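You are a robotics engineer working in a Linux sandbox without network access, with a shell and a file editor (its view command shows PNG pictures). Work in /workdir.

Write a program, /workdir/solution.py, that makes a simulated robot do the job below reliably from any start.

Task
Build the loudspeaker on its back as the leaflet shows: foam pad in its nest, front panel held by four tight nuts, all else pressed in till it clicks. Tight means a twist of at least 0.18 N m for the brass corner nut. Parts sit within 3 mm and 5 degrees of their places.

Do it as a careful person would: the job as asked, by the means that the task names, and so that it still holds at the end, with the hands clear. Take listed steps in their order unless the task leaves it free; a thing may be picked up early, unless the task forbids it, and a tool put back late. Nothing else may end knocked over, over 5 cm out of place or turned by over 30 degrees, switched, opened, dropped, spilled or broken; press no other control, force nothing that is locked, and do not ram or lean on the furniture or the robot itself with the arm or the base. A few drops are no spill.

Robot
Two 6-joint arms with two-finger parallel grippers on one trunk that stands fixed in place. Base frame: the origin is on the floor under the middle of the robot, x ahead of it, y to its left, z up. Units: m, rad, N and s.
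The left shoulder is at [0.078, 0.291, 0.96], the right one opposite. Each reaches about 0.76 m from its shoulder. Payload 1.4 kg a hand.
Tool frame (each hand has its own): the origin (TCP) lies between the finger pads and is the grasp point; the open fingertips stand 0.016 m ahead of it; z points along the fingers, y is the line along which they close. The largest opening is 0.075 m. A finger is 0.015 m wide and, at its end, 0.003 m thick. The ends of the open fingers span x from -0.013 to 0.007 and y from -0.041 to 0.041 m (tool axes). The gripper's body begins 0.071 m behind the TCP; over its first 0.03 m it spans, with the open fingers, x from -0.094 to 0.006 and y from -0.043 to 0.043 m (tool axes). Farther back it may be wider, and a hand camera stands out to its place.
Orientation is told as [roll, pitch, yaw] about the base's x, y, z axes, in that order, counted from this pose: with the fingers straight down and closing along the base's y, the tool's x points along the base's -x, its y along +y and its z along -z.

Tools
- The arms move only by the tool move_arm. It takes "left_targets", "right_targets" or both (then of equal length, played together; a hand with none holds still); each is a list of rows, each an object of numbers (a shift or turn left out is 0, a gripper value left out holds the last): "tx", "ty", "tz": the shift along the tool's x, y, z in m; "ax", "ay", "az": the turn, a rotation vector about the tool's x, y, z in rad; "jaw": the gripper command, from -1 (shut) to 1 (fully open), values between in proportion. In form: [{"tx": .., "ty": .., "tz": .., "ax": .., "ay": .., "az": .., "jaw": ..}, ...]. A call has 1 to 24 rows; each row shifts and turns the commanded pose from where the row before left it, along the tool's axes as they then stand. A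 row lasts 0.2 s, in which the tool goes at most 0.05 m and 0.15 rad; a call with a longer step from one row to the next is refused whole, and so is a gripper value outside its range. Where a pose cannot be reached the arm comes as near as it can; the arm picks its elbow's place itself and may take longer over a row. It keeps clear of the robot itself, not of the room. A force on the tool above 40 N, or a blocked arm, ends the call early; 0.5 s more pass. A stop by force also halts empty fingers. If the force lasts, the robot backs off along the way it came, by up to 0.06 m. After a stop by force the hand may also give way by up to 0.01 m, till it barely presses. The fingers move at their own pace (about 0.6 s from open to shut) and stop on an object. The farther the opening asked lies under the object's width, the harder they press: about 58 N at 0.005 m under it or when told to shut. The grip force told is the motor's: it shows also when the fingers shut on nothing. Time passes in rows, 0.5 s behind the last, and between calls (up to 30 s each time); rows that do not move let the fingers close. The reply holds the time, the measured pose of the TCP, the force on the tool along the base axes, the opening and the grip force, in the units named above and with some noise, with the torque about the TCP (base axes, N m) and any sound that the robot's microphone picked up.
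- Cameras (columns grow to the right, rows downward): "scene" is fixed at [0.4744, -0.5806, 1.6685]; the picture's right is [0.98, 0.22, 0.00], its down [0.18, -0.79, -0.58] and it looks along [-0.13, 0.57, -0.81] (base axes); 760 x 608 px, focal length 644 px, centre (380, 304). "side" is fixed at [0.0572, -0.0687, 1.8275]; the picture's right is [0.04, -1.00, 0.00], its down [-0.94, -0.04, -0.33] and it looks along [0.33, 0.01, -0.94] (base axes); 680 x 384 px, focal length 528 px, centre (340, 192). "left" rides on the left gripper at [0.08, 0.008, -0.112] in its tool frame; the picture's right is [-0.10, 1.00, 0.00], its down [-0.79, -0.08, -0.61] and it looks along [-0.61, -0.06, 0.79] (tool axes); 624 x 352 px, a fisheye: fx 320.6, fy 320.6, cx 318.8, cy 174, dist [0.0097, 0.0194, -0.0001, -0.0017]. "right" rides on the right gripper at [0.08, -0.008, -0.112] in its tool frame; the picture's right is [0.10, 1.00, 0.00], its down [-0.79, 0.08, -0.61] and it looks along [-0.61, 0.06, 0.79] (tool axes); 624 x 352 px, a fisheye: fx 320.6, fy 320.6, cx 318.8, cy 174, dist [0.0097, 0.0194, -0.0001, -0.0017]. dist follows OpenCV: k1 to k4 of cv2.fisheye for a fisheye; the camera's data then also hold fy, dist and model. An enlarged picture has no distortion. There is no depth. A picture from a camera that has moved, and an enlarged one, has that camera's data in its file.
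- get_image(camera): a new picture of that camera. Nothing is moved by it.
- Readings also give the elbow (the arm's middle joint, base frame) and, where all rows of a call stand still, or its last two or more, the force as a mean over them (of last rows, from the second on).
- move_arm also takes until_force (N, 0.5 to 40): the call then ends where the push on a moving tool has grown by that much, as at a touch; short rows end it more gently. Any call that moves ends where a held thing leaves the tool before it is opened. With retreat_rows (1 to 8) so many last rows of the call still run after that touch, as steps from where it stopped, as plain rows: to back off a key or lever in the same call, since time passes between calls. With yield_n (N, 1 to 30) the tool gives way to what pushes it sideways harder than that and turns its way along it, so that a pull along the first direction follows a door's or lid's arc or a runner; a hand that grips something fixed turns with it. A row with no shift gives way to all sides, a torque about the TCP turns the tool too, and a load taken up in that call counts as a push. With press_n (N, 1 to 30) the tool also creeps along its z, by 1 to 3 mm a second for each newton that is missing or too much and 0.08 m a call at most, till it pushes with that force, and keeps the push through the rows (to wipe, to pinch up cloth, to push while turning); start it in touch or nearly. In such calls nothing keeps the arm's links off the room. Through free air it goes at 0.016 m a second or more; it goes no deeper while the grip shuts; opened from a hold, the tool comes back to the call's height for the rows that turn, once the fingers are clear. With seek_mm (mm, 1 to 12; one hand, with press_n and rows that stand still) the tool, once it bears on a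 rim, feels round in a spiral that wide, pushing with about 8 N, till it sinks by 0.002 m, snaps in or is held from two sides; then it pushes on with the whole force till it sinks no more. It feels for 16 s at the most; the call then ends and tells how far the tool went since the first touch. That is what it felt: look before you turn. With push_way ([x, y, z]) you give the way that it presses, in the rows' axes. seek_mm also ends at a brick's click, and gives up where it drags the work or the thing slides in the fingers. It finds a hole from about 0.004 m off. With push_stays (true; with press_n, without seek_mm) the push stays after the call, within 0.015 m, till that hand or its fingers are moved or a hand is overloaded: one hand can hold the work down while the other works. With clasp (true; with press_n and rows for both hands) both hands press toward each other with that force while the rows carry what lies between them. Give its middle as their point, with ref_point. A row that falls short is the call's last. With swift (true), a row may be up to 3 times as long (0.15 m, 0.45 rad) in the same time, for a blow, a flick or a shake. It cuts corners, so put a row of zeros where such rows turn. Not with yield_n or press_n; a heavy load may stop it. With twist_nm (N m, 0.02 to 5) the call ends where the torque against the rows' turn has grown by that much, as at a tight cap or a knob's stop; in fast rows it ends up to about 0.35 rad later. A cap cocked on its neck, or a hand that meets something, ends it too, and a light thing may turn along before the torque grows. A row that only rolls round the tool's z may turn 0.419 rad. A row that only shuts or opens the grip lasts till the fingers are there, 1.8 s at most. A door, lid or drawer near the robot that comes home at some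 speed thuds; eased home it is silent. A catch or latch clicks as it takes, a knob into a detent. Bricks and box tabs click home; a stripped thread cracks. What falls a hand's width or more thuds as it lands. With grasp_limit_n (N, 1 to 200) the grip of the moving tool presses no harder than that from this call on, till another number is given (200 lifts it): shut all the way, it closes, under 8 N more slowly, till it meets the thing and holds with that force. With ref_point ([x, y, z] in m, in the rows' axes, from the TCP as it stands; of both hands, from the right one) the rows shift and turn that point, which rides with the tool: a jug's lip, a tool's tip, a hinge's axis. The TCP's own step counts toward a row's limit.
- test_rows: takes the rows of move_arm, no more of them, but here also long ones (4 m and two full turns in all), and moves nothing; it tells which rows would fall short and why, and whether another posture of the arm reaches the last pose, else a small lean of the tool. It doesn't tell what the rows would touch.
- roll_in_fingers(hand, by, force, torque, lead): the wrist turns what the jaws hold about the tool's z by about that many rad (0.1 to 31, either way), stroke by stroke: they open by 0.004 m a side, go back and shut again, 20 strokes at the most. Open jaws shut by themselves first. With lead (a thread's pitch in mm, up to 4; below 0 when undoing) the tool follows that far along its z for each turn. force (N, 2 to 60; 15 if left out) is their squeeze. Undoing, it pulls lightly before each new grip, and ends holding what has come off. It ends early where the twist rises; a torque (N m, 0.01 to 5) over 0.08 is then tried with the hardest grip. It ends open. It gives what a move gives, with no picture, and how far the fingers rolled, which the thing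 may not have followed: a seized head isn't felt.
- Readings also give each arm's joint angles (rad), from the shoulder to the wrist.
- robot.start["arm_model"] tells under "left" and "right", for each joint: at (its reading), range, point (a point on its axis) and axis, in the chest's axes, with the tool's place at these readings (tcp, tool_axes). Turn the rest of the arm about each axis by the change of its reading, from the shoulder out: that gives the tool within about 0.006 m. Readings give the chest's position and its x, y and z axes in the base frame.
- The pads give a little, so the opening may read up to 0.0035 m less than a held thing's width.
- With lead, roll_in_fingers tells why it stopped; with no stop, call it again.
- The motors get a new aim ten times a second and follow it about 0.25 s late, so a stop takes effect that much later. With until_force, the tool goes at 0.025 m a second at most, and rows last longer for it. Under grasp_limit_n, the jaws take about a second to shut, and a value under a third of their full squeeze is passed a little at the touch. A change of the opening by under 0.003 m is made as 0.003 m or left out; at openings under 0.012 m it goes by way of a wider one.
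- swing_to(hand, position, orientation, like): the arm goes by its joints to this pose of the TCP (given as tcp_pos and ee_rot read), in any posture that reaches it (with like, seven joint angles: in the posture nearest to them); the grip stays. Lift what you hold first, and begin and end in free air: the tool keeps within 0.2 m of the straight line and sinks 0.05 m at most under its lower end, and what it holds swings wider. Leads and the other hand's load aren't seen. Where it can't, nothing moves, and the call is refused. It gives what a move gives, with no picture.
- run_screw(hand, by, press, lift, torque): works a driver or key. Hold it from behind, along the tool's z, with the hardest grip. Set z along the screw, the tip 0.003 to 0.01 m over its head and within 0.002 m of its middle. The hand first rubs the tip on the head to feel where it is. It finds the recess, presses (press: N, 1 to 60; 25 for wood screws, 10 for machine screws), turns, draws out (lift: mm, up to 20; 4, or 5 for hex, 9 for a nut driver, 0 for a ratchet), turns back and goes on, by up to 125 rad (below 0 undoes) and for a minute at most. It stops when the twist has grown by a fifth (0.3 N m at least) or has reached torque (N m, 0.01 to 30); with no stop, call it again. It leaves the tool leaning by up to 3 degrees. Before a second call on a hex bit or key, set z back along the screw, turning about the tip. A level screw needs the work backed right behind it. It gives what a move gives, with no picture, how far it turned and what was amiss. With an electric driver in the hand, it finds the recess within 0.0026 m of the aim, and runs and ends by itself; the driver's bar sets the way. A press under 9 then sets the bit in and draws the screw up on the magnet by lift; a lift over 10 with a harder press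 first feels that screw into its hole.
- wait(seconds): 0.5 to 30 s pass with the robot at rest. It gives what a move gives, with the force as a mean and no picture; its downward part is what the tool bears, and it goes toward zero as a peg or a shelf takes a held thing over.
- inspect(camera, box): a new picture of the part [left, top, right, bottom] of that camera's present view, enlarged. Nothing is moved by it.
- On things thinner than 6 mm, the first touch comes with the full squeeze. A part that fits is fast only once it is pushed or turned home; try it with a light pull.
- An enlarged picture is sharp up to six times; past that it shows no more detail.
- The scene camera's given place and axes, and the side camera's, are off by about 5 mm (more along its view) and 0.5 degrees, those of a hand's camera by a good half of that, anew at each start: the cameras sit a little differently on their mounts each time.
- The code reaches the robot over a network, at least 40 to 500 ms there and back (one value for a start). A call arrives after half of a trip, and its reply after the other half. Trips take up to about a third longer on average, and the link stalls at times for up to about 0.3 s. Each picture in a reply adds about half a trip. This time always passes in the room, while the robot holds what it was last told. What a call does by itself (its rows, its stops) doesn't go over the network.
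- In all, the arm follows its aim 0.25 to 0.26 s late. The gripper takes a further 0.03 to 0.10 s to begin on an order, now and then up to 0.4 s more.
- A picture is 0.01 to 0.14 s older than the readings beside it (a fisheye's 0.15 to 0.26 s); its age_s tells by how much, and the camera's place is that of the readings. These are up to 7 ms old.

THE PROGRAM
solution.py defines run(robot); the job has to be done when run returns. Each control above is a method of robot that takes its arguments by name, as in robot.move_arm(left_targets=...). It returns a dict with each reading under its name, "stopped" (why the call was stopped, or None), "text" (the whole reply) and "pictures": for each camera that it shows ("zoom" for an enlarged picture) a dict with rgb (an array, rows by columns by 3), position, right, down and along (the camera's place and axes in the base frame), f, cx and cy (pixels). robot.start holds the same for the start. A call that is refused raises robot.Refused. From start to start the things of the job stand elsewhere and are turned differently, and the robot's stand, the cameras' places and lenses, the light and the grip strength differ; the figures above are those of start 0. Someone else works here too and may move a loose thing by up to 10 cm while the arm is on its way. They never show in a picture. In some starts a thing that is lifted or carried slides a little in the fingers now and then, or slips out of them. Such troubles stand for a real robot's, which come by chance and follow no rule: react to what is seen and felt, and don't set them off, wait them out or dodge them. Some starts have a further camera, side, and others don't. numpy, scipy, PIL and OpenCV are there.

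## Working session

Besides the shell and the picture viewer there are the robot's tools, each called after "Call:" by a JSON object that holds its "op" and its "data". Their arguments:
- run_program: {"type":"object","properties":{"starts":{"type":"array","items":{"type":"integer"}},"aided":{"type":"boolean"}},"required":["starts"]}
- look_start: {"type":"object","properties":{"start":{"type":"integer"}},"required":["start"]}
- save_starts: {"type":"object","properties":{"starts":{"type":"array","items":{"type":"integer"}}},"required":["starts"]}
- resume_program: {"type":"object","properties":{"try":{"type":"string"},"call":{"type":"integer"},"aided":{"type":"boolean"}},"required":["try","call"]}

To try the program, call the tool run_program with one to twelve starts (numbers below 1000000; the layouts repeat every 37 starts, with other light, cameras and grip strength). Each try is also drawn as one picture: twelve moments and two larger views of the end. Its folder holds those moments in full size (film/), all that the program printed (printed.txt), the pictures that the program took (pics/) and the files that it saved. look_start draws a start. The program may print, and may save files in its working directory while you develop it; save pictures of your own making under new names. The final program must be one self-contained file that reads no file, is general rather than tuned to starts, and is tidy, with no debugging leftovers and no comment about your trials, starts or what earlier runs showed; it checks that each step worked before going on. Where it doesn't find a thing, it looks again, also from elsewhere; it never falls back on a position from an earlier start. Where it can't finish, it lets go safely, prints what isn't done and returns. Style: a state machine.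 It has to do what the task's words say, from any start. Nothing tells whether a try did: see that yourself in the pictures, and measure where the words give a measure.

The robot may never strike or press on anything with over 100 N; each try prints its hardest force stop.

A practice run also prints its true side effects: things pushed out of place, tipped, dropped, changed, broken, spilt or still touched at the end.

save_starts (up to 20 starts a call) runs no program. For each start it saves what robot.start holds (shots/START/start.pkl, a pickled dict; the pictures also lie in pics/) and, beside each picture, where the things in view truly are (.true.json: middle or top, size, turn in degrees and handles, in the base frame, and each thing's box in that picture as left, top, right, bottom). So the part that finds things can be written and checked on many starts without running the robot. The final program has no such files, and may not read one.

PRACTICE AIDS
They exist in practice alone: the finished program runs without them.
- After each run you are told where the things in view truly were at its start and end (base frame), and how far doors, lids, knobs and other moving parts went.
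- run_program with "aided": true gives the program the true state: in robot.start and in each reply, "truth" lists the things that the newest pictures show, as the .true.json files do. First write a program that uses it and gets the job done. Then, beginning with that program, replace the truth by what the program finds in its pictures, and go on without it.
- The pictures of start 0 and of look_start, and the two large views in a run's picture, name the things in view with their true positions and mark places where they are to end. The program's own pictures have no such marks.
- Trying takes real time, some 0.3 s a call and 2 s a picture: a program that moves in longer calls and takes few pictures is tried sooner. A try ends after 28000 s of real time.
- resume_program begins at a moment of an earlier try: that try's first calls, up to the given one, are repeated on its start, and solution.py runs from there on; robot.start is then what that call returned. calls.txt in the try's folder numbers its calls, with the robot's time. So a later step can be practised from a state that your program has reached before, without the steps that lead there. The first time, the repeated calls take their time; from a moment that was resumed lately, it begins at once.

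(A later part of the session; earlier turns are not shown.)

Call:
{"op": "run_program", "data": {"starts": [0,1,2,3,4,5,6,7,8,9], "aided": true}}

```text
start 0: the program ran to its end; ended at 314 s after 194 calls; force stops 0; side effects: none; picture: runs/028_start0/film.png
truly, at the start (base frame, m): yellow foam pad middle [0.551, 0.369, 0.784], turned -90.0 degrees; cream front panel middle [0.476, 0.222, 0.789], turned -90.0 degrees; green crossover board middle [0.337, 0.389, 0.785], turned -90.0 degrees; blue capacitor middle [0.326, 0.311, 0.779], turned 12.0 degrees; brass corner nut middle [0.371, -0.086, 0.776], turned -90.0 degrees; brass corner nut middle [0.344, -0.112, 0.776], turned -170.0 degrees; brass corner nut middle [0.371, -0.202, 0.776], turned -90.0 degrees; brass corner nut middle [0.371, -0.26, 0.776], turned -90.0 degrees; woofer middle [0.556, -0.116, 0.803], turned -90.0 degrees; silver trim ring middle [0.556, -0.256, 0.775], turned -90.0 degrees; tweeter middle [0.375, -0.319, 0.786], turned -124.0 degrees; grey port tube middle [0.424, -0.206, 0.785], turned -145.0 degrees; grey port tube middle [0.431, -0.047, 0.785], turned 86.0 degrees; speaker cabinet middle [0.476, 0.044, 0.823], turned -90.0 degrees; speaker work board middle [0.476, 0.044, 0.773], turned -90.0 degrees
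truly, at the end (base frame, m): yellow foam pad middle [0.431, 0.044, 0.794], turned -90.0 degrees; cream front panel middle [0.476, 0.222, 0.789], turned -90.0 degrees; green crossover board middle [0.528, 0.044, 0.795], turned -90.0 degrees; blue capacitor middle [0.528, 0.025, 0.801], turned 60.0 degrees; brass corner nut middle [0.371, -0.086, 0.776], turned -90.0 degrees; brass corner nut middle [0.344, -0.112, 0.776], turned -170.0 degrees; brass corner nut middle [0.371, -0.202, 0.776], turned -90.0 degrees; brass corner nut middle [0.371, -0.26, 0.776], turned -90.0 degrees; woofer middle [0.556, -0.116, 0.803], turned -90.0 degrees; silver trim ring middle [0.556, -0.256, 0.775], turned -90.0 degrees; tweeter middle [0.375, -0.319, 0.786], turned -124.0 degrees; grey port tube middle [0.422, -0.202, 0.784], turned 136.0 degrees; grey port tube middle [0.425, -0.047, 0.784], turned 166.0 degrees
truly, parts that move: lighter trigger slides from 0 (shut) to 3 (open) mm: -0 at the start, -0 to -0 on the way, -0 at the end
left: [] t 314 cpu 39 mem 187

start 1: the program ran to its end; ended at 380 s after 201 calls; force stops 0; side effects: none; picture: runs/028_start1/film.png
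truly, at the start (base frame, m): yellow foam pad middle [0.551, 0.319, 0.784], turned -90.0 degrees; cream front panel middle [0.476, 0.172, 0.789], turned -90.0 degrees; green crossover board middle [0.336, 0.333, 0.785], turned 135.0 degrees; blue capacitor middle [0.332, 0.016, 0.779], turned -28.0 degrees; brass corner nut middle [0.347, -0.105, 0.776], turned -114.0 degrees; brass corner nut middle [0.342, -0.17, 0.776], turned 35.0 degrees; brass corner nut middle [0.344, -0.25, 0.776], turned 167.0 degrees; brass corner nut middle [0.371, -0.31, 0.776], turned -90.0 degrees; woofer middle [0.556, -0.166, 0.803], turned -90.0 degrees; silver trim ring middle [0.556, -0.306, 0.775], turned -90.0 degrees; tweeter middle [0.409, -0.137, 0.786], turned -5.0 degrees; grey port tube middle [0.44, -0.324, 0.784], turned -126.0 degrees; grey port tube middle [0.413, -0.23, 0.784], turned 163.0 degrees; speaker cabinet middle [0.476, -0.006, 0.823], turned -90.0 degrees; speaker work board middle [0.476, -0.006, 0.773], turned -90.0 degrees
truly, at the end (base frame, m): yellow foam pad middle [0.429, -0.004, 0.794], turned -90.0 degrees; cream front panel middle [0.476, 0.172, 0.789], turned -90.0 degrees; green crossover board middle [0.528, -0.006, 0.795], turned -90.0 degrees; blue capacitor middle [0.528, -0.025, 0.801], turned 84.0 degrees; brass corner nut middle [0.347, -0.105, 0.776], turned -114.0 degrees; brass corner nut middle [0.342, -0.17, 0.776], turned 35.0 degrees; brass corner nut middle [0.344, -0.25, 0.776], turned 167.0 degrees; brass corner nut middle [0.371, -0.31, 0.776], turned -90.0 degrees; woofer middle [0.556, -0.166, 0.803], turned -90.0 degrees; silver trim ring middle [0.556, -0.306, 0.775], turned -90.0 degrees; tweeter middle [0.409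, -0.137, 0.786], turned -5.0 degrees; grey port tube middle [0.44, -0.324, 0.784], turned -126.0 degrees; grey port tube middle [0.413, -0.23, 0.784], turned 162.0 degrees
truly, parts that move: lighter trigger slides from 0 (shut) to 3 (open) mm: -0 at the start, -0 to -0 on the way, -0 at the end
left: [] t 380 cpu 39 mem 189

start 2: the program ran to its end; ended at 367 s after 197 calls; force stops 0; side effects: none; picture: runs/028_start2/film.png
truly, at the start (base frame, m): yellow foam pad middle [0.533, 0.358, 0.784], turned 113.0 degrees; cream front panel middle [0.476, 0.222, 0.789], turned -90.0 degrees; green crossover board middle [0.328, 0.375, 0.785], turned 123.0 degrees; blue capacitor middle [0.45, 0.416, 0.779], turned -21.0 degrees; brass corner nut middle [0.371, -0.086, 0.776], turned -90.0 degrees; brass corner nut middle [0.371, -0.144, 0.776], turned -90.0 degrees; brass corner nut middle [0.371, -0.202, 0.776], turned -90.0 degrees; brass corner nut middle [0.371, -0.26, 0.776], turned -90.0 degrees; woofer middle [0.556, -0.116, 0.803], turned -90.0 degrees; silver trim ring middle [0.556, -0.256, 0.775], turned -90.0 degrees; tweeter middle [0.411, -0.111, 0.786], turned -163.0 degrees; grey port tube middle [0.398, -0.329, 0.783], turned -10.0 degrees; grey port tube middle [0.452, -0.324, 0.785], turned -117.0 degrees; speaker cabinet middle [0.476, 0.044, 0.823], turned -90.0 degrees; speaker work board middle [0.476, 0.044, 0.773], turned -90.0 degrees
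truly, at the end (base frame, m): yellow foam pad middle [0.43, 0.043, 0.794], turned 90.0 degrees; cream front panel middle [0.476, 0.222, 0.789], turned -90.0 degrees; green crossover board middle [0.528, 0.044, 0.795], turned -90.0 degrees; blue capacitor middle [0.528, 0.025, 0.801], turned 30.0 degrees; brass corner nut middle [0.371, -0.086, 0.776], turned -90.0 degrees; brass corner nut middle [0.371, -0.144, 0.776], turned -90.0 degrees; brass corner nut middle [0.371, -0.202, 0.776], turned -90.0 degrees; brass corner nut middle [0.371, -0.26, 0.776], turned -90.0 degrees; woofer middle [0.556, -0.116, 0.803], turned -90.0 degrees; silver trim ring middle [0.556, -0.256, 0.775], turned -90.0 degrees; tweeter middle [0.411, -0.111, 0.786], turned -163.0 degrees; grey port tube middle [0.398, -0.329, 0.783], turned -10.0 degrees; grey port tube middle [0.448, -0.321, 0.784], turned 167.0 degrees
truly, parts that move: lighter trigger slides from 0 (shut) to 3 (open) mm: -0 at the start, -0 to -0 on the way, -0 at the end
left: [] t 367 cpu 42 mem 190

start 3: the program ran to its end; ended at 1084 s after 580 calls; force stops 0; side effects: none; picture: runs/028_start3/film.png
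truly, at the start (base frame, m): yellow foam pad middle [0.451, 0.319, 0.784], turned -90.0 degrees; cream front panel middle [0.376, 0.172, 0.789], turned -90.0 degrees; green crossover board middle [0.351, 0.365, 0.785], turned -125.0 degrees; blue capacitor middle [0.235, 0.19, 0.779], turned -96.0 degrees; brass corner nut middle [0.273, -0.112, 0.776], turned 5.0 degrees; brass corner nut middle [0.274, -0.177, 0.776], turned 151.0 degrees; brass corner nut middle [0.271, -0.252, 0.776], turned -90.0 degrees; brass corner nut middle [0.271, -0.31, 0.776], turned -90.0 degrees; woofer middle [0.456, -0.166, 0.803], turned -90.0 degrees; silver trim ring middle [0.456, -0.306, 0.775], turned -90.0 degrees; tweeter middle [0.338, -0.112, 0.786], turned 138.0 degrees; grey port tube middle [0.32, -0.359, 0.785], turned 28.0 degrees; grey port tube middle [0.296, -0.23, 0.785], turned 166.0 degrees; speaker cabinet middle [0.376, -0.006, 0.823], turned -90.0 degrees; speaker work board middle [0.376, -0.006, 0.773], turned -90.0 degrees; loudspeaker leaflet middle [0.632, -0.095, 0.893], turned -91.0 degrees
truly, at the end (base frame, m): yellow foam pad middle [0.451, 0.319, 0.784], turned -90.0 degrees; cream front panel middle [0.337, -0.1, 0.86], turned 177.0 degrees; green crossover board middle [0.351, 0.365, 0.785], turned -125.0 degrees; blue capacitor middle [0.237, 0.189, 0.779], turned -30.0 degrees; brass corner nut middle [0.285, 0.001, 0.87], turned -137.0 degrees; brass corner nut middle [0.251, -0.177, 0.776], turned 154.0 degrees; brass corner nut middle [0.271, -0.252, 0.776], turned -90.0 degrees; brass corner nut middle [0.271, -0.31, 0.776], turned -90.0 degrees; woofer middle [0.446, -0.243, 0.803], turned 5.0 degrees; silver trim ring middle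 [0.458, -0.317, 0.775], turned -92.0 degrees; tweeter middle [0.242, -0.14, 0.786], turned 137.0 degrees; grey port tube middle [0.317, -0.355, 0.784], turned 106.0 degrees; grey port tube middle [0.295, -0.235, 0.784], turned -116.0 degrees; lighter trigger middle [0.516, 0.655, 0.788], slid to -0.0 (shut 0.0, open 0.003); coffee pot middle [0.57, -0.413, 0.805], turned 90.0 degrees; candle lighter middle [0.513, 0.641, 0.772], turned -100.0 degrees
truly, parts that move: lighter trigger slides from 0 (shut) to 3 (open) mm: -0 at the start, -0 to -0 on the way, -0 at the end
left: ['nut', 'nut', 'nut', 'nut', 'tube', 'tube', 'tweeter', 'woofer', 'ring'] t 1084 cpu 48 mem 189 nut:PICK:Stopped nut:search nut:INSERT:Trouble nut:SCREW:Trouble nut:SCREW:Trouble nut:SCREW:Trouble

start 4: the program ran to its end; ended at 1812 s after 793 calls; force stops 0; side effects: none; picture: runs/028_start4/film.png
truly, at the start (base frame, m): yellow foam pad middle [0.401, 0.369, 0.784], turned -90.0 degrees; cream front panel middle [0.326, 0.222, 0.789], turned -90.0 degrees; green crossover board middle [0.225, 0.429, 0.785], turned 121.0 degrees; blue capacitor middle [0.189, 0.121, 0.779], turned 63.0 degrees; brass corner nut middle [0.221, -0.086, 0.776], turned -90.0 degrees; brass corner nut middle [0.221, -0.144, 0.776], turned -90.0 degrees; brass corner nut middle [0.221, -0.202, 0.776], turned -90.0 degrees; brass corner nut middle [0.221, -0.26, 0.776], turned -90.0 degrees; woofer middle [0.406, -0.116, 0.803], turned -90.0 degrees; silver trim ring middle [0.406, -0.256, 0.775], turned -90.0 degrees; tweeter middle [0.283, -0.287, 0.786], turned 172.0 degrees; grey port tube middle [0.312, -0.106, 0.785], turned -93.0 degrees; grey port tube middle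 [0.247, -0.06, 0.785], turned 174.0 degrees; speaker cabinet middle [0.326, 0.044, 0.823], turned -90.0 degrees; speaker work board middle [0.326, 0.044, 0.773], turned -90.0 degrees; loudspeaker leaflet middle [0.578, -0.05, 0.893], turned -90.0 degrees
truly, at the end (base frame, m): yellow foam pad middle [0.401, 0.37, 0.784], turned -90.0 degrees; cream front panel middle [0.333, 0.071, 0.86], turned -129.0 degrees; green crossover board middle [0.225, 0.429, 0.785], turned 121.0 degrees; blue capacitor middle [0.191, 0.121, 0.779], turned -7.0 degrees; brass corner nut middle [0.221, 0.087, 0.87], turned -147.0 degrees; brass corner nut middle [0.443, 0.055, 0.87], turned -85.0 degrees; brass corner nut middle [0.292, 0.176, 0.87], turned -4.0 degrees; brass corner nut middle [0.372, -0.034, 0.87], turned -158.0 degrees; woofer middle [0.406, -0.115, 0.803], turned -90.0 degrees; silver trim ring middle [0.406, -0.255, 0.775], turned -90.0 degrees; tweeter middle [0.283, -0.286, 0.786], turned 172.0 degrees; grey port tube middle [0.318, -0.106, 0.784], turned -14.0 degrees; grey port tube middle [0.281, -0.084, 0.784], turned -121.0 degrees; lighter trigger middle [0.465, 0.706, 0.788], slid to -0.0 (shut 0.0, open 0.003); coffee pot middle [0.52, -0.363, 0.805], turned 90.0 degrees; candle lighter middle [0.463, 0.691, 0.772], turned -100.0 degrees
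truly, parts that move: lighter trigger slides from 0 (shut) to 3 (open) mm: -0 at the start, -0 to -0 on the way, -0 at the end; music box lid turns from 0 (shut) to 100 (open) degrees: -0 at the start, -0 to -0 on the way, -0 at the end
left: ['nut', 'tube', 'tube', 'tweeter', 'woofer', 'ring'] t 1812 cpu 56 mem 190 nut:PICK:Lost nut:search nut:INSERT:OutOfReach nut:SCREW:Lost nut:TIGHTEN:Trouble nut:SCREW:Trouble

start 5: the program ran to its end; ended at 1189 s after 663 calls; force stops 0; side effects: none; picture: runs/028_start5/film.png
truly, at the start (base frame, m): yellow foam pad middle [0.494, 0.39, 0.784], turned 8.0 degrees; cream front panel middle [0.426, 0.222, 0.789], turned -90.0 degrees; green crossover board middle [0.339, 0.415, 0.785], turned -143.0 degrees; blue capacitor middle [0.326, 0.347, 0.779], turned -39.0 degrees; brass corner nut middle [0.321, -0.086, 0.776], turned -90.0 degrees; brass corner nut middle [0.321, -0.144, 0.776], turned -90.0 degrees; brass corner nut middle [0.321, -0.202, 0.776], turned -90.0 degrees; brass corner nut middle [0.321, -0.26, 0.776], turned -90.0 degrees; woofer middle [0.506, -0.116, 0.803], turned -90.0 degrees; silver trim ring middle [0.506, -0.256, 0.775], turned -90.0 degrees; tweeter middle [0.37, -0.277, 0.786], turned 49.0 degrees; grey port tube middle [0.386, -0.063, 0.785], turned 124.0 degrees; grey port tube middle [0.287, -0.321, 0.785], turned -63.0 degrees; speaker cabinet middle [0.426, 0.044, 0.823], turned -90.0 degrees; speaker work board middle [0.426, 0.044, 0.773], turned -90.0 degrees; loudspeaker leaflet middle [0.68, -0.045, 0.893], turned -90.0 degrees
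truly, at the end (base frame, m): yellow foam pad middle [0.494, 0.391, 0.784], turned 8.0 degrees; cream front panel middle [0.43, 0.029, 0.86], turned -135.0 degrees; green crossover board middle [0.339, 0.415, 0.785], turned -143.0 degrees; blue capacitor middle [0.328, 0.349, 0.779], turned 47.0 degrees; brass corner nut middle [0.322, 0.057, 0.87], turned -29.0 degrees; brass corner nut middle [0.321, -0.15, 0.776], turned -83.0 degrees; brass corner nut middle [0.361, -0.143, 0.776], turned -89.0 degrees; brass corner nut middle [0.321, -0.259, 0.776], turned -90.0 degrees; woofer middle [0.504, -0.124, 0.803], turned -77.0 degrees; silver trim ring middle [0.506, -0.255, 0.775], turned -90.0 degrees; tweeter middle [0.37, -0.276, 0.786], turned 49.0 degrees; grey port tube middle [0.391, -0.06, 0.784], turned 45.0 degrees; grey port tube middle [0.063, -0.167, 0.065], turned -1.0 degrees
truly, parts that move: lighter trigger slides from 0 (shut) to 3 (open) mm: -0 at the start, -0 to -0 on the way, -0 at the end
left: ['nut', 'nut', 'nut', 'tube', 'tube', 'tweeter', 'woofer', 'ring'] t 1189 cpu 48 mem 188 nut:INSERT:Trouble nut:INSERT:Trouble nut:INSERT:Trouble nut:INSERT:Trouble nut:INSERT:Trouble nut:INSERT:Trouble

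start 6: the program ran to its end; ended at 639 s after 363 calls; force stops 0; side effects: none; picture: runs/028_start6/film.png
truly, at the start (base frame, m): yellow foam pad middle [0.551, 0.319, 0.784], turned -90.0 degrees; cream front panel middle [0.476, 0.172, 0.789], turned -90.0 degrees; green crossover board middle [0.357, 0.318, 0.785], turned -87.0 degrees; blue capacitor middle [0.659, 0.359, 0.768], turned -31.0 degrees; brass corner nut middle [0.371, -0.136, 0.776], turned -90.0 degrees; brass corner nut middle [0.36, -0.195, 0.776], turned -54.0 degrees; brass corner nut middle [0.371, -0.252, 0.776], turned -90.0 degrees; brass corner nut middle [0.371, -0.279, 0.776], turned -120.0 degrees; woofer middle [0.556, -0.166, 0.803], turned -90.0 degrees; silver trim ring middle [0.556, -0.306, 0.775], turned -90.0 degrees; tweeter middle [0.429, -0.181, 0.786], turned -113.0 degrees; grey port tube middle [0.329, 0.074, 0.785], turned 83.0 degrees; grey port tube middle [0.438, -0.365, 0.785], turned -64.0 degrees; speaker cabinet middle [0.476, -0.006, 0.823], turned -90.0 degrees; speaker work board middle [0.476, -0.006, 0.773], turned -90.0 degrees
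truly, at the end (base frame, m): yellow foam pad middle [0.551, 0.319, 0.784], turned -90.0 degrees; cream front panel middle [0.476, -0.005, 0.86], turned -90.0 degrees; green crossover board middle [0.357, 0.318, 0.785], turned -87.0 degrees; blue capacitor middle [0.659, 0.359, 0.768], turned -31.0 degrees; brass corner nut middle [0.371, -0.136, 0.776], turned -90.0 degrees; brass corner nut middle [0.36, -0.195, 0.776], turned -54.0 degrees; brass corner nut middle [0.371, -0.252, 0.776], turned -90.0 degrees; brass corner nut middle [0.371, -0.279, 0.776], turned -120.0 degrees; woofer middle [0.485, -0.156, 0.809], turned -69.0 degrees; silver trim ring middle [0.556, -0.306, 0.775], turned -90.0 degrees; tweeter middle [0.546, -0.005, 0.865], turned -132.0 degrees; grey port tube middle [0.513, -0.049, 0.855], turned -172.0 degrees; grey port tube middle [0.513, 0.039, 0.855], turned -157.0 degrees
truly, parts that move: lighter trigger slides from 0 (shut) to 3 (open) mm: -0 at the start, -0 to -0 on the way, -0 at the end; music box lid turns from 0 (shut) to 100 (open) degrees: -0 at the start, -0 to -0 on the way, -0 at the end; coffee mill crank turns from 0 (shut) to 360 (open) degrees: 0 at the start, 0 to 0 on the way, 0 at the end
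left: ['woofer', 'ring'] t 639 cpu 62 mem 207 tweeter:PICK:Lost tweeter:PICK:Lost woofer:search woofer:search woofer:noway woofer:noway woofer:noway woofer:noway woofer:noway woofer:noway woofer:noway woofer:noway

start 7: the program ran to its end; ended at 1848 s after 977 calls; force stops 0; side effects: none; picture: runs/028_start7/film.png
truly, at the start (base frame, m): yellow foam pad middle [0.495, 0.252, 0.784], turned 155.0 degrees; cream front panel middle [0.426, 0.072, 0.789], turned -90.0 degrees; green crossover board middle [0.308, 0.266, 0.785], turned 139.0 degrees; blue capacitor middle [0.397, 0.221, 0.779], turned 168.0 degrees; brass corner nut middle [0.321, -0.236, 0.776], turned -90.0 degrees; brass corner nut middle [0.321, -0.294, 0.776], turned -90.0 degrees; brass corner nut middle [0.321, -0.352, 0.776], turned -90.0 degrees; brass corner nut middle [0.321, -0.41, 0.776], turned -90.0 degrees; woofer middle [0.506, -0.266, 0.803], turned -90.0 degrees; silver trim ring middle [0.506, -0.406, 0.775], turned -90.0 degrees; tweeter middle [0.398, -0.246, 0.786], turned -90.0 degrees; grey port tube middle [0.514, -0.48, 0.785], turned -19.0 degrees; grey port tube middle [0.395, -0.461, 0.785], turned 3.0 degrees; speaker cabinet middle [0.426, -0.106, 0.823], turned -90.0 degrees; speaker work board middle [0.426, -0.106, 0.773], turned -90.0 degrees; loudspeaker leaflet middle [0.688, -0.185, 0.893], turned -89.0 degrees
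truly, at the end (base frame, m): yellow foam pad middle [0.495, 0.252, 0.784], turned 155.0 degrees; cream front panel middle [0.426, -0.103, 0.86], turned -90.0 degrees; green crossover board middle [0.308, 0.266, 0.785], turned 139.0 degrees; blue capacitor middle [0.398, 0.224, 0.779], turned 72.0 degrees; brass corner nut middle [0.321, -0.236, 0.776], turned -90.0 degrees; brass corner nut middle [0.321, -0.294, 0.776], turned -90.0 degrees; brass corner nut middle [0.321, -0.352, 0.776], turned -90.0 degrees; brass corner nut middle [0.321, -0.41, 0.776], turned -90.0 degrees; woofer middle [0.39, -0.103, 0.856], turned -61.0 degrees; silver trim ring middle [0.39, -0.102, 0.874], turned -11.0 degrees; tweeter middle [0.496, -0.104, 0.865], turned -105.0 degrees; grey port tube middle [0.463, -0.059, 0.855], turned -158.0 degrees; grey port tube middle [0.463, -0.147, 0.855], turned -70.0 degrees; lighter trigger middle [0.566, 0.555, 0.788], slid to -0.0 (shut 0.0, open 0.003); candle lighter middle [0.563, 0.541, 0.772], turned -100.0 degrees; coffee pot middle [0.62, -0.513, 0.805], turned 90.0 degrees
truly, parts that move: lighter trigger slides from 0 (shut) to 3 (open) mm: -0 at the start, -0 to -0 on the way, -0 at the end; brown carton front bottom flap turns from 90 (shut) to 0 (open) degrees: 0 at the start, 0 to 0 on the way, 0 at the end; brown carton right bottom flap turns from 90 (shut) to 0 (open) degrees: -0 at the start, -0 to -0 on the way, -0 at the end; coffee mill crank turns from 0 (shut) to 360 (open) degrees: 0 at the start, 0 to 0 on the way, 0 at the end; music box lid turns from 0 (shut) to 100 (open) degrees: -0 at the start, -0 to -0 on the way, -0 at the end
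left: ['ring'] t 1848 cpu 65 mem 195 tube:PICK:Lost tube:PICK:Lost tube:PICK:Lost tube:search woofer:INSERT:Trouble ring:INSERT:Trouble

start 8: the program ran to its end; ended at 1896 s after 957 calls; force stops 1, the hardest at 40 N; side effects: none; picture: runs/028_start8/film.png
truly, at the start (base frame, m): yellow foam pad middle [0.501, 0.419, 0.784], turned -90.0 degrees; cream front panel middle [0.426, 0.272, 0.789], turned -90.0 degrees; green crossover board middle [0.304, 0.428, 0.785], turned 158.0 degrees; blue capacitor middle [0.398, 0.459, 0.779], turned -73.0 degrees; brass corner nut middle [0.321, -0.036, 0.776], turned -90.0 degrees; brass corner nut middle [0.321, -0.094, 0.776], turned -90.0 degrees; brass corner nut middle [0.321, -0.152, 0.776], turned -90.0 degrees; brass corner nut middle [0.292, -0.211, 0.776], turned -135.0 degrees; woofer middle [0.506, -0.066, 0.803], turned -90.0 degrees; silver trim ring middle [0.506, -0.206, 0.775], turned -90.0 degrees; tweeter middle [0.461, -0.284, 0.786], turned 11.0 degrees; grey port tube middle [0.393, -0.243, 0.785], turned -91.0 degrees; grey port tube middle [0.355, -0.075, 0.785], turned 96.0 degrees; speaker cabinet middle [0.426, 0.094, 0.823], turned -90.0 degrees; speaker work board middle [0.426, 0.094, 0.773], turned -90.0 degrees
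truly, at the end (base frame, m): yellow foam pad middle [0.5, 0.419, 0.784], turned -90.0 degrees; cream front panel middle [0.422, 0.094, 0.86], turned -90.0 degrees; green crossover board middle [0.303, 0.428, 0.785], turned 158.0 degrees; blue capacitor middle [0.399, 0.459, 0.779], turned -4.0 degrees; brass corner nut middle [0.32, -0.036, 0.776], turned -90.0 degrees; brass corner nut middle [0.32, -0.094, 0.776], turned -90.0 degrees; brass corner nut middle [0.32, -0.152, 0.776], turned -90.0 degrees; brass corner nut middle [0.291, -0.211, 0.776], turned -135.0 degrees; woofer middle [0.386, 0.094, 0.856], turned -75.0 degrees; silver trim ring middle [0.386, 0.094, 0.874], turned -25.0 degrees; tweeter middle [0.492, 0.094, 0.865], turned 85.0 degrees; grey port tube middle [0.459, 0.138, 0.855], turned 68.0 degrees; grey port tube middle [0.459, 0.05, 0.855], turned -112.0 degrees
truly, parts that move: lighter trigger slides from 0 (shut) to 3 (open) mm: -0 at the start, -0 to -0 on the way, -0 at the end
left: ['ring'] t 1896 cpu 64 mem 191 ring:PRESS:Stopped ring:INSERT:Trouble ring:INSERT:Trouble ring:INSERT:Trouble ring:INSERT:Trouble ring:INSERT:Trouble

start 9: the program ran to its end; ended at 1729 s after 959 calls; force stops 0; side effects: none; picture: runs/028_start9/film.png
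truly, at the start (base frame, m): yellow foam pad middle [0.551, 0.369, 0.784], turned -90.0 degrees; cream front panel middle [0.476, 0.222, 0.789], turned -90.0 degrees; green crossover board middle [0.328, 0.405, 0.785], turned -125.0 degrees; blue capacitor middle [0.425, 0.412, 0.779], turned -42.0 degrees; brass corner nut middle [0.371, -0.086, 0.776], turned -90.0 degrees; brass corner nut middle [0.371, -0.144, 0.776], turned -90.0 degrees; brass corner nut middle [0.371, -0.202, 0.776], turned -90.0 degrees; brass corner nut middle [0.371, -0.26, 0.776], turned -90.0 degrees; woofer middle [0.556, -0.116, 0.803], turned -90.0 degrees; silver trim ring middle [0.556, -0.256, 0.775], turned -90.0 degrees; tweeter middle [0.366, -0.305, 0.786], turned 125.0 degrees; grey port tube middle [0.404, -0.144, 0.785], turned -117.0 degrees; grey port tube middle [0.58, -0.323, 0.785], turned -3.0 degrees; speaker cabinet middle [0.476, 0.044, 0.823], turned -90.0 degrees; speaker work board middle [0.476, 0.044, 0.773], turned -90.0 degrees
truly, at the end (base frame, m): yellow foam pad middle [0.55, 0.369, 0.784], turned -90.0 degrees; cream front panel middle [0.473, 0.046, 0.86], turned -90.0 degrees; green crossover board middle [0.327, 0.405, 0.785], turned -125.0 degrees; blue capacitor middle [0.423, 0.41, 0.779], turned -125.0 degrees; brass corner nut middle [0.37, -0.086, 0.776], turned -90.0 degrees; brass corner nut middle [0.37, -0.144, 0.776], turned -90.0 degrees; brass corner nut middle [0.37, -0.202, 0.776], turned -90.0 degrees; brass corner nut middle [0.37, -0.26, 0.776], turned -90.0 degrees; woofer middle [0.437, 0.046, 0.856], turned -60.0 degrees; silver trim ring middle [0.437, 0.046, 0.874], turned -60.0 degrees; tweeter middle [0.543, 0.046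, 0.865], turned 109.0 degrees; grey port tube middle [0.51, 0.002, 0.855], turned -173.0 degrees; grey port tube middle [0.51, 0.09, 0.855], turned 42.0 degrees
truly, parts that move: lighter trigger slides from 0 (shut) to 3 (open) mm: -0 at the start, -0 to -0 on the way, -0 at the end; music box lid turns from 0 (shut) to 100 (open) degrees: -0 at the start, -0 to -0 on the way, -0 at the end; coffee mill crank turns from 0 (shut) to 360 (open) degrees: 0 at the start, 0 to 0 on the way, 0 at the end
left: ['ring'] t 1729 cpu 71 mem 186 ring:CHECK:Trouble ring:CHECK:Trouble ring:CHECK:Trouble ring:CHECK:Trouble ring:CHECK:Trouble ring:CHECK:Trouble
```

```bash
cd /workdir && awk '/^LOOK nut/{f=1} f' runs/028_start4/log.txt | head -130 | cut -c1-175 | sed -e 's/; the commanded pose is now the measured one//'
```

```text
LOOK nut c83 t164
   see nut r -30/-10/-0 0.47 moved [0.1 -0.3 0.6] 0.1deg tilt 0 err [-0.1 0.7 -0.2] y-90 t0 #9
PLAN nut c88 t178
   plan nut right 1.3 final -0/-0/0 -30/0/0 G [2.0 0.0 21.0] open [44.5 44.5]
PICK nut c88 t178
   see nut r 0/-0/0 0.57 moved [0.2 -0.5 0.0] 0.1deg tilt 0 err [-0.3 1.2 -0.3] y-90 t0 #10
   trim 2/-1/-1 [-7.3 3.4 8.3] -> [-10.9 4.0 4.5] 3 calls
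   jaw 0 -> 0.0
   TROUBLE Lost('the fingers missed the nut')
RECOVER nut c98 t196
nut: the fingers missed the nut
   jaw 12 -> 12.0
LOOK nut c102 t202
   see nut r -30/-10/0 0.52 moved [1.8 2.7 -0.2] 0.1deg tilt 0 err [-1.1 1.5 -0.1] y-86 t0 #11
PLAN nut c106 t208
   plan nut right 1.4 final -30/0/-0 -30/0/0 G [2.0 0.0 21.0] open [44.5 44.5]
PICK nut c106 t208
   see nut r -30/-0/0 0.56 moved [0.1 0.2 0.0] 0.0deg tilt 0 err [-1.2 1.3 -0.1] y-86 t0 #12
   trim -30/0/-0 [-0.2 -0.1 -0.8] -> [-0.2 -0.1 -0.8] 0 calls
   jaw 0 -> 21.6
   see nut r -30/0/-0 0.41 moved [-0.2 0.2 -0.0] 0.0deg tilt 0 err [-0.6 0.7 1.0] y-86 t0 #13
INSERT nut c113 t219
   held 0.59 [0.2 -0.1 0.6 0.5 5.3 -0.0] w 21.6 err [0.2 2.0 1.3] y-86 t0 #14
   cabinet 0.59/305 [-0.9 -0.6 -0.4] [2.9 -4.8 -1.8] total [-0.2 -0.6 -2.8] #15
   held 0.60 [-0.1 0.3 -0.6 -1.2 -0.3 0.0] w 21.6 err [0.1 1.0 0.7] y-86 t1 #16
   cabinet 0.59/284 [-0.7 0.1 -0.0] [3.6 -4.5 1.5] total [-0.5 -0.1 -1.3] #17
   trim -30/1/0 [0.7 -0.2 4.3] -> [0.4 0.9 5.3] 2 calls
   lower [0.3 -0.9 6.9]
   in [0.3 -0.9 6.9]
   jaw 44 -> 44.2
SCREW nut c127 t238
   cabinet 0.60/196 [2.3 0.1 0.3] [1.3 -1.3 7.2] total [1.5 0.9 5.9] #18
   stroke left [   0.    0.   44.  -61. -166.]
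   nut 0.46 height 5.7 err [-2.1 0.1 1.3] y-90 t0 at [-97.0 -57.0 105.5] #19
   back 44/0/-0 [-1.0 0.3 11.6] w 22.1 F [ 0.7 -2.5 -0.5] Mz -0.04 lag [0.2 -22.0 11.0 -11.4 -4.3 14.6]
   turn 0.15 -164/0/1 [-1.4 -0.7 10.6] w 22.1 F [ 0.6 -1.5  1.3] Mz 0.04 lag [1.1 -14.2 14.5 -0.3 14.6 -43.9]
   back 44/-0/0 [-2.3 -0.6 10.5] w 21.1 F [ 1.3 -1.6  0.4] Mz -0.02 lag [0.4 -21.9 6.9 -6.4 2.6 14.2]
   turn 0.15 -164/0/0 [0.6 0.5 9.7] w 20.8 F [ 1.7 -1.   1.6] Mz 0.04 lag [2.3 -20.2 21.2 -5.6 12.3 -44.5]
   back 44/-0/-0 [-3.1 -1.0 10.9] w 22.1 F [ 0.3 -2.3  0.4] Mz -0.01 lag [-3.1 -18.8 7.1 -8.0 0.3 11.5]
   turn 0.15 -164/0/0 [0.9 0.7 9.7] w 22.1 F [ 1.1 -2.   1.5] Mz 0.05 lag [3.0 -14.7 15.5 -2.3 11.5 -42.9]
   back 44/-0/-0 [-2.7 -1.3 9.1] w 22.1 F [ 1.9 -2.6  0.4] Mz -0.02 lag [-2.8 -19.4 2.8 -2.1 0.2 11.9]
   turn 0.15 -165/1/-0 [-2.5 0.4 8.4] w 20.8 F [ 0.5 -1.9  0.6] Mz 0.09 lag [-0.7 -23.4 12.1 -11.3 6.7 -20.4]
SCREW nut c141 t298
   cabinet 0.76/94 [-2.7 -0.3 -0.0] [0.3 0.5 -8.2] total [-0.8 -0.2 -2.3] #20
   nut 0.50 height 3.4 err [-0.3 1.5 1.6] y171 t0 at [-97.0 -57.0 103.5] #21
   back 44/-1/-0 [-2.6 -1.9 8.8] w 22.4 F [ 0.3 -1.6 -0.1] Mz -0.05 lag [-1.2 -18.2 0.5 1.9 4.7 10.1]
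   turn 0.15 -163/-1/0 [4.5 1.7 8.3] w 22.1 F [ 1.4 -1.8  0.3] Mz 0.03 lag [6.4 -26.9 15.2 -4.6 -7.1 -45.5]
   back 44/1/-0 [-0.4 1.1 8.2] w 22.1 F [ 1.2 -1.6  0.5] Mz -0.01 lag [-0.7 -21.6 9.4 -11.1 -11.4 10.8]
   turn 0.15 -164/0/0 [1.4 1.0 7.7] w 21.8 F [ 1.4 -2.2  0.2] Mz 0.07 lag [3.7 -24.9 14.8 -5.1 1.9 -46.4]
   back 44/-0/-0 [-2.8 -1.5 8.2] w 21.6 F [-0.3 -1.4 -0.3] Mz 0.01 lag [-4.4 -17.0 3.1 -0.9 -2.6 8.9]
   turn 0.15 -163/-0/0 [3.7 1.9 7.6] w 21.3 F [ 2.2 -1.3  0.8] Mz 0.01 lag [5.5 -24.8 14.7 -4.3 -5.0 -46.4]
   back 44/0/-0 [1.5 1.8 7.9] w 22.4 F [ 0.4 -0.7 -0.8] Mz 0.05 lag [2.6 -21.2 11.9 -13.6 -8.4 12.0]
   turn 0.15 -164/0/0 [0.6 0.9 7.4] w 22.4 F [ 0.9 -1.4  0.6] Mz 0.1 lag [1.5 -23.9 17.1 -9.4 1.8 -48.6]
SCREW nut c152 t344
   cabinet 0.77/92 [0.4 0.6 -0.1] [0.5 0.5 -1.8] total [-0.4 0.2 -4.1] #22
   nut 0.44 height 1.0 err [-0.6 0.8 2.0] y59 t0 at [-97.0 -57.0 101.5] #23
   back 44/-0/-0 [-2.4 -1.0 6.9] w 21.3 F [ 0.2 -2.  -0.5] Mz -0.03 lag [-3.5 -21.5 9.6 -9.2 -3.6 8.1]
   turn 0.15 -163/0/0 [1.5 1.0 6.5] w 20.8 F [ 2.5 -1.4 -0.3] Mz 0.04 lag [2.9 -24.8 16.7 -6.8 -0.1 -51.1]
   back 44/0/-0 [-2.2 -0.4 6.6] w 22.1 F [ 2.2 -2.7  0.6] Mz 0.0 lag [-2.5 -19.3 7.7 -9.2 -1.6 7.0]
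   turn 0.15 -164/0/0 [1.5 1.1 6.2] w 22.1 F [ 2.5 -2.7  0.3] Mz 0.0 lag [2.4 -23.8 16.4 -7.9 2.0 -45.6]
   back 44/0/-0 [-2.0 -0.2 6.1] w 22.1 F [-0.1 -1.   0.2] Mz -0.01 lag [-1.8 -18.5 6.4 -8.6 -1.7 3.7]
      ! 160 stopped in row 13 (left hand): the torque grew by the amount asked
   turn 0.15 -82/-1/-0 [-0.3 7.5 5.8] w 22.6 F [0.8 1.  1. ] Mz -0.04 lag [1.3 -3.0 0.7 -2.8 0.6 -0.1]
TIGHTEN nut c163 t384
   cabinet 0.61/201 [-0.5 1.2 0.8] [-1.2 4.0 -1.2] total [-1.2 1.2 -5.3] #24
   nut 0.49 height 0.5 err [-0.7 0.8 0.5] y-90 t0 at [-97.0 -56.0 99.5] #25
   trim -39/0/0 [-0.5 0.1 -0.3] -> [-0.5 0.1 -0.3] 0 calls
   jaw 0 -> 21.6
      ! 170 stopped in row 22 (left hand): the torque grew by the amount asked
   turn 0.33 -78/0/-0 [-0.2 -1.8 6.2] w 20.3 F [ 0.1 -1.3  2.7] Mz 0.09 lag [0.1 -1.3 -2.5 1.2 0.6 1.1]
   trim -39/-0/0 [-0.6 -0.1 -1.0] -> [-0.6 -0.1 -1.0] 0 calls
   jaw 0 -> 20.8
   turn 0.33 -83/-1/-0 [-1.7 1.8 7.1] w 20.5 F [ 1.8 -2.4  1.2] Mz -0.1 lag [6.8 -29.4 23.3 -30.1 -5.7 -14.9]
SCREW nut c179 t420
   cabinet 0.65/189 [-1.3 7.1 0.8] [-1.4 4.6 -67.4] total [0.7 1.5 -72.7] #26
   nut 0.46 height 0.1 err [-1.0 -0.2 0.9] y-111 t0 at [-101.0 -50.0 99.5] #27
   back 44/0/-0 [-1.6 -1.5 8.7] w 21.1 F [ 0.6 -0.4  0.6] Mz 0.01 lag [-7.4 -23.6 14.7 -14.1 -6.7 5.0]
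      ! 184 stopped in row 11 (left hand): the held thing left the tool
   turn 0.15 -79/4/0 [7.3 -16.4 8.4] w 16.4 F [ 0.  -0.6 -0.1] Mz -0.04 lag [-0.5 -3.9 -2.9 0.5 0.5 0.5]
TIGHTEN nut c187 t438
   cabinet 0.61/197 [-0.3 1.2 0.5] [-0.5 4.1 -3.7] total [0.2 2.3 -76.5] #28
   nut 0.45 height 0.4 err [-0.3 -0.4 0.6] y-111 t0 at [-101.0 -49.0 99.5] #29
   trim -39/-0/0 [-0.7 -0.1 1.3] -> [-0.7 -0.1 1.3] 0 calls
   jaw 0 -> 20.8
      ! 194 stopped in row 12 (left hand): the torque grew by the amount asked
   turn 0.33 -53/-2/-0 [-3.7 7.9 7.2] w 20.5 F [ 0.3  0.4 -2.3] Mz 0.04 lag [-0.4 -4.7 -0.4 -0.7 0.4 0.8]
   trim -39/1/-0 [-1.5 0.1 1.7] -> [0.7 -0.8 0.8] 1 calls
   jaw 0 -> 20.8
      ! 202 stopped in row 10 (left hand): the torque grew by the amount asked
   turn 0.33 -53/0/0 [2.7 0.5 7.7] w 20.3 F [-1.2 -0.2 -0.3] Mz 0.0 lag [-0.7 -4.6 -2.2 0.2 0.3 0.6]
LOOK nut c205 t472
   see nut r -16/-11/1 0.04 moved [0.0 0.0 0.0] 0.0deg tilt 7 err [-0.1 -58.2 3.3] y-90 t0 #30
   see nut r 44/-0/1 0.01 moved [0.0 0.0 0.0] 0.0deg tilt 7 err [-0.1 -58.2 3.3] y-90 t0 #31
SEARCH nut c214 t491
   search nut 2 0.61[-55.0 -242.5 3.3] 0.36[-30.7 -213.7 8.7]
LOOK nut c222 t508
   see nut r -45/-11/-0 0.64 moved [-0.6 0.1 2.1] 2.4deg tilt 0 err [-1.5 0.7 0.1] y-87 t0 #32
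PLAN nut c226 t516
   plan nut left 2.2 final -90/20/-0 -34/20/0 G [-2.2 0.0 21.0] open [44.5 44.5]
PICK nut c226 t516
   see nut l -90/20/-0 0.58 moved [1.3 1.0 -0.2] 0.1deg tilt 0 err [-2.8 -0.3 0.3] y-87 t0 #33
   trim -90/20/0 [-1.8 -0.6 0.4] -> [0.2 0.1 1.5] 1 calls
   jaw 0 -> 21.8
   see nut l -90/20/1 0.60 moved [0.4 -1.0 0.3] 0.2deg tilt 0 err [-2.9 0.7 1.0] y-87 t0 #34
INSERT nut c238 t542
   held 0.62 [-0.1 -0.5 -0.4 1.2 4.2 -0.4] w 21.8 err [0.5 0.2 0.8] y-31 t1 #35
   cabinet 0.66/267 [4.2 -8.1 -0.3] [-3.2 1.9 -71.8] total [0.8 1.2 -148.3] #36
   held 0.66 [0.1 0.1 0.2 -0.7 -2.0 0.2] w 21.8 err [0.6 -0.2 0.7] y-31 t0 #37
   cabinet 0.66/265 [0.6 0.3 0.0] [-3.1 0.4 0.5] total [1.4 1.1 -147.8] #38
   trim -34/21/0 [-2.3 0.2 2.3] -> [0.8 -0.5 3.0] 6 calls
   lower [1.1 -0.6 11.6]
   rub [-0.9 0.5 11.6] d0.4 -> [0.5 -0.9 11.5] Fz 2.3
   rub [-1.0 1.2 11.5] d0.6 -> [0.8 0.4 11.3] Fz 3.7
   rub [-0.5 -1.5 11.3] d0.8 -> [0.4 -1.4 11.5] Fz 3.0
   rub [0.6 1.7 11.5] d1.6 -> [-0.1 -0.3 10.9] Fz 4.6
   rub [-2.0 -0.1 10.9] d1.0 -> [-1.0 -1.5 11.0] Fz 2.4
   rub [1.9 -0.2 11.0] d1.1 -> [2.5 0.4 11.6] Fz 1.2
   rub [-1.3 1.5 11.6] d1.0 -> [1.6 -0.7 11.5] Fz 3.8
   rub [-1.6 -1.4 11.5] d2.8 -> [-0.7 -0.3 10.7] Fz 5.9
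   rub [2.3 0.9 10.7] d1.5 -> [4.5 0.8 11.5] Fz 1.7
   rub [-2.4 0.5 11.5] d1.3 -> [2.5 -1.0 11.3] Fz 3.4
   rub [-0.3 -1.7 11.3] d1.6 -> [1.1 -0.5 11.1] Fz 3.6
   rub [0.2 2.5 11.1] d3.2 -> [-0.0 3.3 10.7] Fz 5.4
   rub [-1.8 -1.8 10.7] d1.5 -> [-0.5 -0.7 11.2] Fz 1.3
   rub [2.7 -0.2 11.2] d1.6 -> [0.6 0.8 11.1] Fz 2.6
   rub [-2.0 1.9 11.1] d1.6 -> [-2.4 1.5 6.5] Fz 1.4
   in [-2.4 1.5 6.5]
   jaw 44 -> 45.0
SCREW nut c271 t594
   cabinet 0.61/274 [-0.6 2.1 0.3] [-1.5 3.1 6.1] total [0.8 2.5 -141.8] #39
```

```bash
cd /workdir && cat > dev/lg <<'E'
#!/bin/bash
# lg RUN_START FROM_PATTERN NLINES [exclude regex]
awk -v p="$2" '$0~p{f=1} f' /workdir/runs/$1/log.txt | grep -Ev "${4:-^xxx}" | sed -e 's/; the commanded pose is now the measured one//' -e 's/ lag \[.*//' -e 's/^  *//' -e 's/the torque grew by the amount asked/TQ/' -e 's/-0\.0/0/g' -e 's/\/-0/\/0/g'| head -$3 | cut -c1-150
E
chmod +x dev/lg; dev/lg 028_start3 '^LOOK nut' 200 '^   (back|held|jaw)|^PLAN|^RECOVER|^nut:' | awk 'NR>14' | head -90
```

```text
LOOK nut c121 t214
see nut r -45/-10/0 0.56 moved [-0.3 0.6 2.4] 1.4deg tilt 0 err [1.4 -1.1 -0.4] y3 t0 #14
plan nut right 1.4 final -45/0/0 -46/0/0 G [-1.0 0.0 19.0] open [44.5 44.5]
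PICK nut c124 t222
see nut r -45/0/0 0.58 moved [-1.2 -0.4 -0.1] 0.0deg tilt 0 err [2.6 -0.7 -0.3] y3 t0 #15
trim -45/0/0 [0.3 -0.9 0.5] -> [0.3 -0.9 0.5] 0 calls
see nut r -45/0/0 0.30 moved [0.0 0.0 0.0] 0.0deg tilt 0 err [2.1 -0.1 0.7] y3 t0 #16
INSERT nut c131 t231
cabinet 0.69/288 [-1.1 -0.4 0.5] [1.1 -4.1 4.4] total [-0.6 0.3 -4.5] #18
cabinet 0.71/266 [-0.5 0.3 0.8] [1.4 -4.0 0.4] total [-0.8 0.7 -4.1] #20
trim -46/0/0 [2.0 0.2 4.3] -> [1.3 0.6 5.1] 2 calls
lower [-0.2 -0.6 10.4]
rub [0.3 1.0 10.4] d0.4 -> [-0.4 -0.4 10.5] Fz 2.1
rub [-0.3 1.3 10.5] d0.5 -> [1.6 2.8 10.3] Fz 1.4
rub [-0.3 -1.6 10.3] d0.4 -> [1.5 1.3 10.3] Fz 2.1
rub [-0.3 0.2 10.3] d1.5 -> [0.0 1.8 10.3] Fz 3.4
rub [-1.4 -1.1 10.3] d0.8 -> [0.6 0.8 10.0] Fz 3.5
rub [1.2 -1.6 10.0] d1.1 -> [-0.3 1.8 10.0] Fz 5.0
rub [-0.4 0.2 10.0] d1.5 -> [1.7 -0.4 10.3] Fz 5.6
rub [-1.6 -1.5 10.3] d2.8 -> [-7.8 -3.4 10.7] Fz 3.7
rub [2.2 0.9 10.7] d0.8 -> [-4.8 -1.9 10.4] Fz 3.6
rub [-0.6 1.2 10.4] d1.5 -> [-1.7 0.8 10.3] Fz 4.6
rub [1.4 -2.1 10.3] d1.6 -> [-1.7 0.4 10.2] Fz 6.7
rub [1.4 2.1 10.2] d3.2 -> [5.5 5.8 10.3] Fz 4.5
rub [-2.2 -1.6 10.3] d1.1 -> [-1.7 -0.7 10.3] Fz 3.6
rub [2.8 -0.3 10.3] d1.1 -> [-0.1 0.2 10.1] Fz 4.9
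rub [-1.7 2.3 10.1] d1.4 -> [-1.4 4.2 10.7] Fz 0.1
rub [-0.1 -2.9 10.7] d2.6 -> [-1.3 2.2 9.9] Fz 8.8
rub [2.5 1.0 9.9] d1.6 -> [-0.4 3.8 10.3] Fz 7.7
rub [-2.5 -0.8 10.3] d1.6 -> [-2.0 2.5 10.1] Fz 5.6
rub [2.2 -2.2 10.1] d1.6 -> [-0.3 3.0 10.2] Fz 7.6
rub [0.2 1.2 10.2] d3.2 -> [-1.2 1.7 9.7] Fz 8.0
rub [-1.5 -2.7 9.7] d1.6 -> [-1.6 1.6 10.0] Fz 4.7
rub [3.2 0 10.0] d1.6 -> [0.1 2.8 10.2] Fz 6.0
rub [-2.7 0.8 10.2] d1.6 -> [-2.8 2.8 10.7] Fz 3.5
rub [1.1 -3.2 10.7] d3.2 -> [-3.0 -0.8 10.1] Fz 8.2
TROUBLE Trouble('the nut does not go in')
INSERT nut c169 t282
cabinet 0.69/277 [-0.8 0.1 0.3] [1.2 -2.8 4.3] total [-1.5 1.4 0.2] #22
cabinet 0.70/264 [0.6 -1.4 0.4] [0.7 -2.8 -4.3] total [-0.4 -0.3 -4.2] #24
trim -46/1/0 [-1.2 1.6 3.9] -> [-0.5 0.2 4.3] 6 calls
lower [-1.1 -0.5 10.9]
rub [0.9 0.4 10.9] d0.4 -> [-1.7 0.1 10.9] Fz 2.8
rub [0.6 0.5 10.9] d0.7 -> [-1.1 -0.1 10.8] Fz 4.0
rub [1.0 -1.2 10.8] d0.8 -> [-0.9 -0.4 10.7] Fz 5.7
rub [1.3 1.3 10.7] d2.1 -> [2.0 1.3 10.4] Fz 3.7
rub [-1.9 -0.6 10.4] d1.0 -> [-1.5 -0.8 9.4] Fz -0.2
rub [1.9 -0.5 9.4] d1.0 -> [1.3 -0.3 7.7] Fz 0.6
in [1.3 -0.3 7.7]
SCREW nut c191 t309
cabinet 0.70/184 [1.6 -0.2 0.2] [-0.7 0.6 1.5] total [1.0 -0.5 -2.6] #25
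stroke left [   0.    0.   43.  -62. -167.]
nut 0.53 height 7.1 err [-0.3 -0.6 -0.1] y3 t0 at [-97.0 -57.0 105.5] #26
! 198 stopped in row 4 (left hand): TQ
turn 0.15 11/-3/0 [-15.7 4.1 5.4] w 21.5 F [ 1.8 -1.4  2.3] Mz 0.0
TIGHTEN nut c201 t331
cabinet 0.65/176 [0.8 7.6 1.2] [-3.0 12.1 -19.6] total [1.7 4.9 -22.2] #27
nut 0.44 height 6.7 err [-1.0 -2.9 0.3] y-32 t0 at [-98.0 -55.0 105.5] #28
SCREW nut c206 t338
cabinet 0.62/190 [-0.3 -0.3 1.1] [-0.2 9.0 -5.2] total [0.8 4.0 -27.4] #29
nut 0.53 height 6.9 err [0.2 -2.6 0.1] y-32 t0 at [-98.0 -55.0 105.5] #30
turn 0.19 -165/1/0 [-3.2 -1.5 10.6] w 20.9 F [ 1.6 -2.7  1.7] Mz 0.03
turn 0.19 -164/0/0 [-0.6 -0.6 11.5] w 22.1 F [ 1.8 -1.4  1.4] Mz 0.08
turn 0.19 -165/0/0 [-1.1 -0.7 10.0] w 22.0 F [ 0.3 -2.4  2.6] Mz 0.05
turn 0.19 -164/0/0 [-0.5 -0.9 8.8] w 21.1 F [ 0.3 -2.8  1.4] Mz 0.02
SCREW nut c218 t384
cabinet 0.74/87 [0.4 0.0 0] [0.7 0.9 4.0] total [0.9 4.5 -23.4] #31
nut 0.41 height 4.5 err [-0.1 -1.7 0.5] y-142 t0 at [-98.0 -54.0 103.5] #32
turn 0.19 -165/1/0 [-0.8 -0.6 7.6] w 22.2 F [ 0.7 -1.7  2.1] Mz 0.07
turn 0.19 -164/1/0 [1.8 0.6 8.9] w 21.8 F [ 0.8 -2.2  1.2] Mz 0.01
turn 0.19 -164/1/0 [0.8 0.4 7.9] w 21.8 F [ 1.6 -0.7  0. ] Mz 0.0
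turn 0.19 -164/1/0 [1.5 0.9 8.0] w 22.2 F [ 0.9 -3.2  0.2] Mz 0.08
SCREW nut c229 t429
cabinet 0.74/82 [1.9 1.6 -0.1] [0.7 1.0 2.7] total [2.5 6.4 -20.7] #33
nut 0.35 height 2.1 err [-1.9 -3.3 0.9] y111 t0 at [-98.0 -55.0 101.5] #34
turn 0.19 -165/2/0 [-4.7 -1.8 6.9] w 20.9 F [-1.2 -2.4 -0.1] Mz 0.05
turn 0.19 -165/1/0 [-4.1 -2.5 7.0] w 22.1 F [ 0.1 -3.3  0.2] Mz 0.01
! 237 stopped in row 10 (left hand): the held thing left the tool
turn 0.19 -66/1/-1 [2.5 -6.9 6.1] w 16.1 F [0.5 0.4 0.4] Mz 03
TIGHTEN nut c240 t464
cabinet 0.64/179 [-4.8 6.7 1.3] [-2.1 11.4 -42.5] total [-1.1 8.7 -63.2] #35
nut 0.39 height 0.6 err [0 -1.8 0.4] y-2 t0 at [-100.0 -51.0 99.5] #36
trim -39/0/0 [-0.2 0.5 -1.6] -> [-0.2 0.5 -1.6] 0 calls
turn 0.33 -81/1/0 [-0.3 -2.6 6.4] w 20.2 F [ 1.5 -2.8  1.4] Mz 0.28
SCREW nut c249 t480
cabinet 0.63/188 [0.5 1.9 0.6] [-1.8 8.8 -8.5] total [-1.0 9.5 -71.7] #37
nut 0.49 height 0.9 err [0.3 -2.5 0.1] y-13 t0 at [-101.0 -51.0 99.5] #38
! 254 stopped in row 10 (left hand): the held thing left the tool
turn 0.19 -68/4/0 [8.1 -13.0 8.5] w 14.7 F [0.2 0.2 0.2] Mz 04
TIGHTEN nut c257 t495
```

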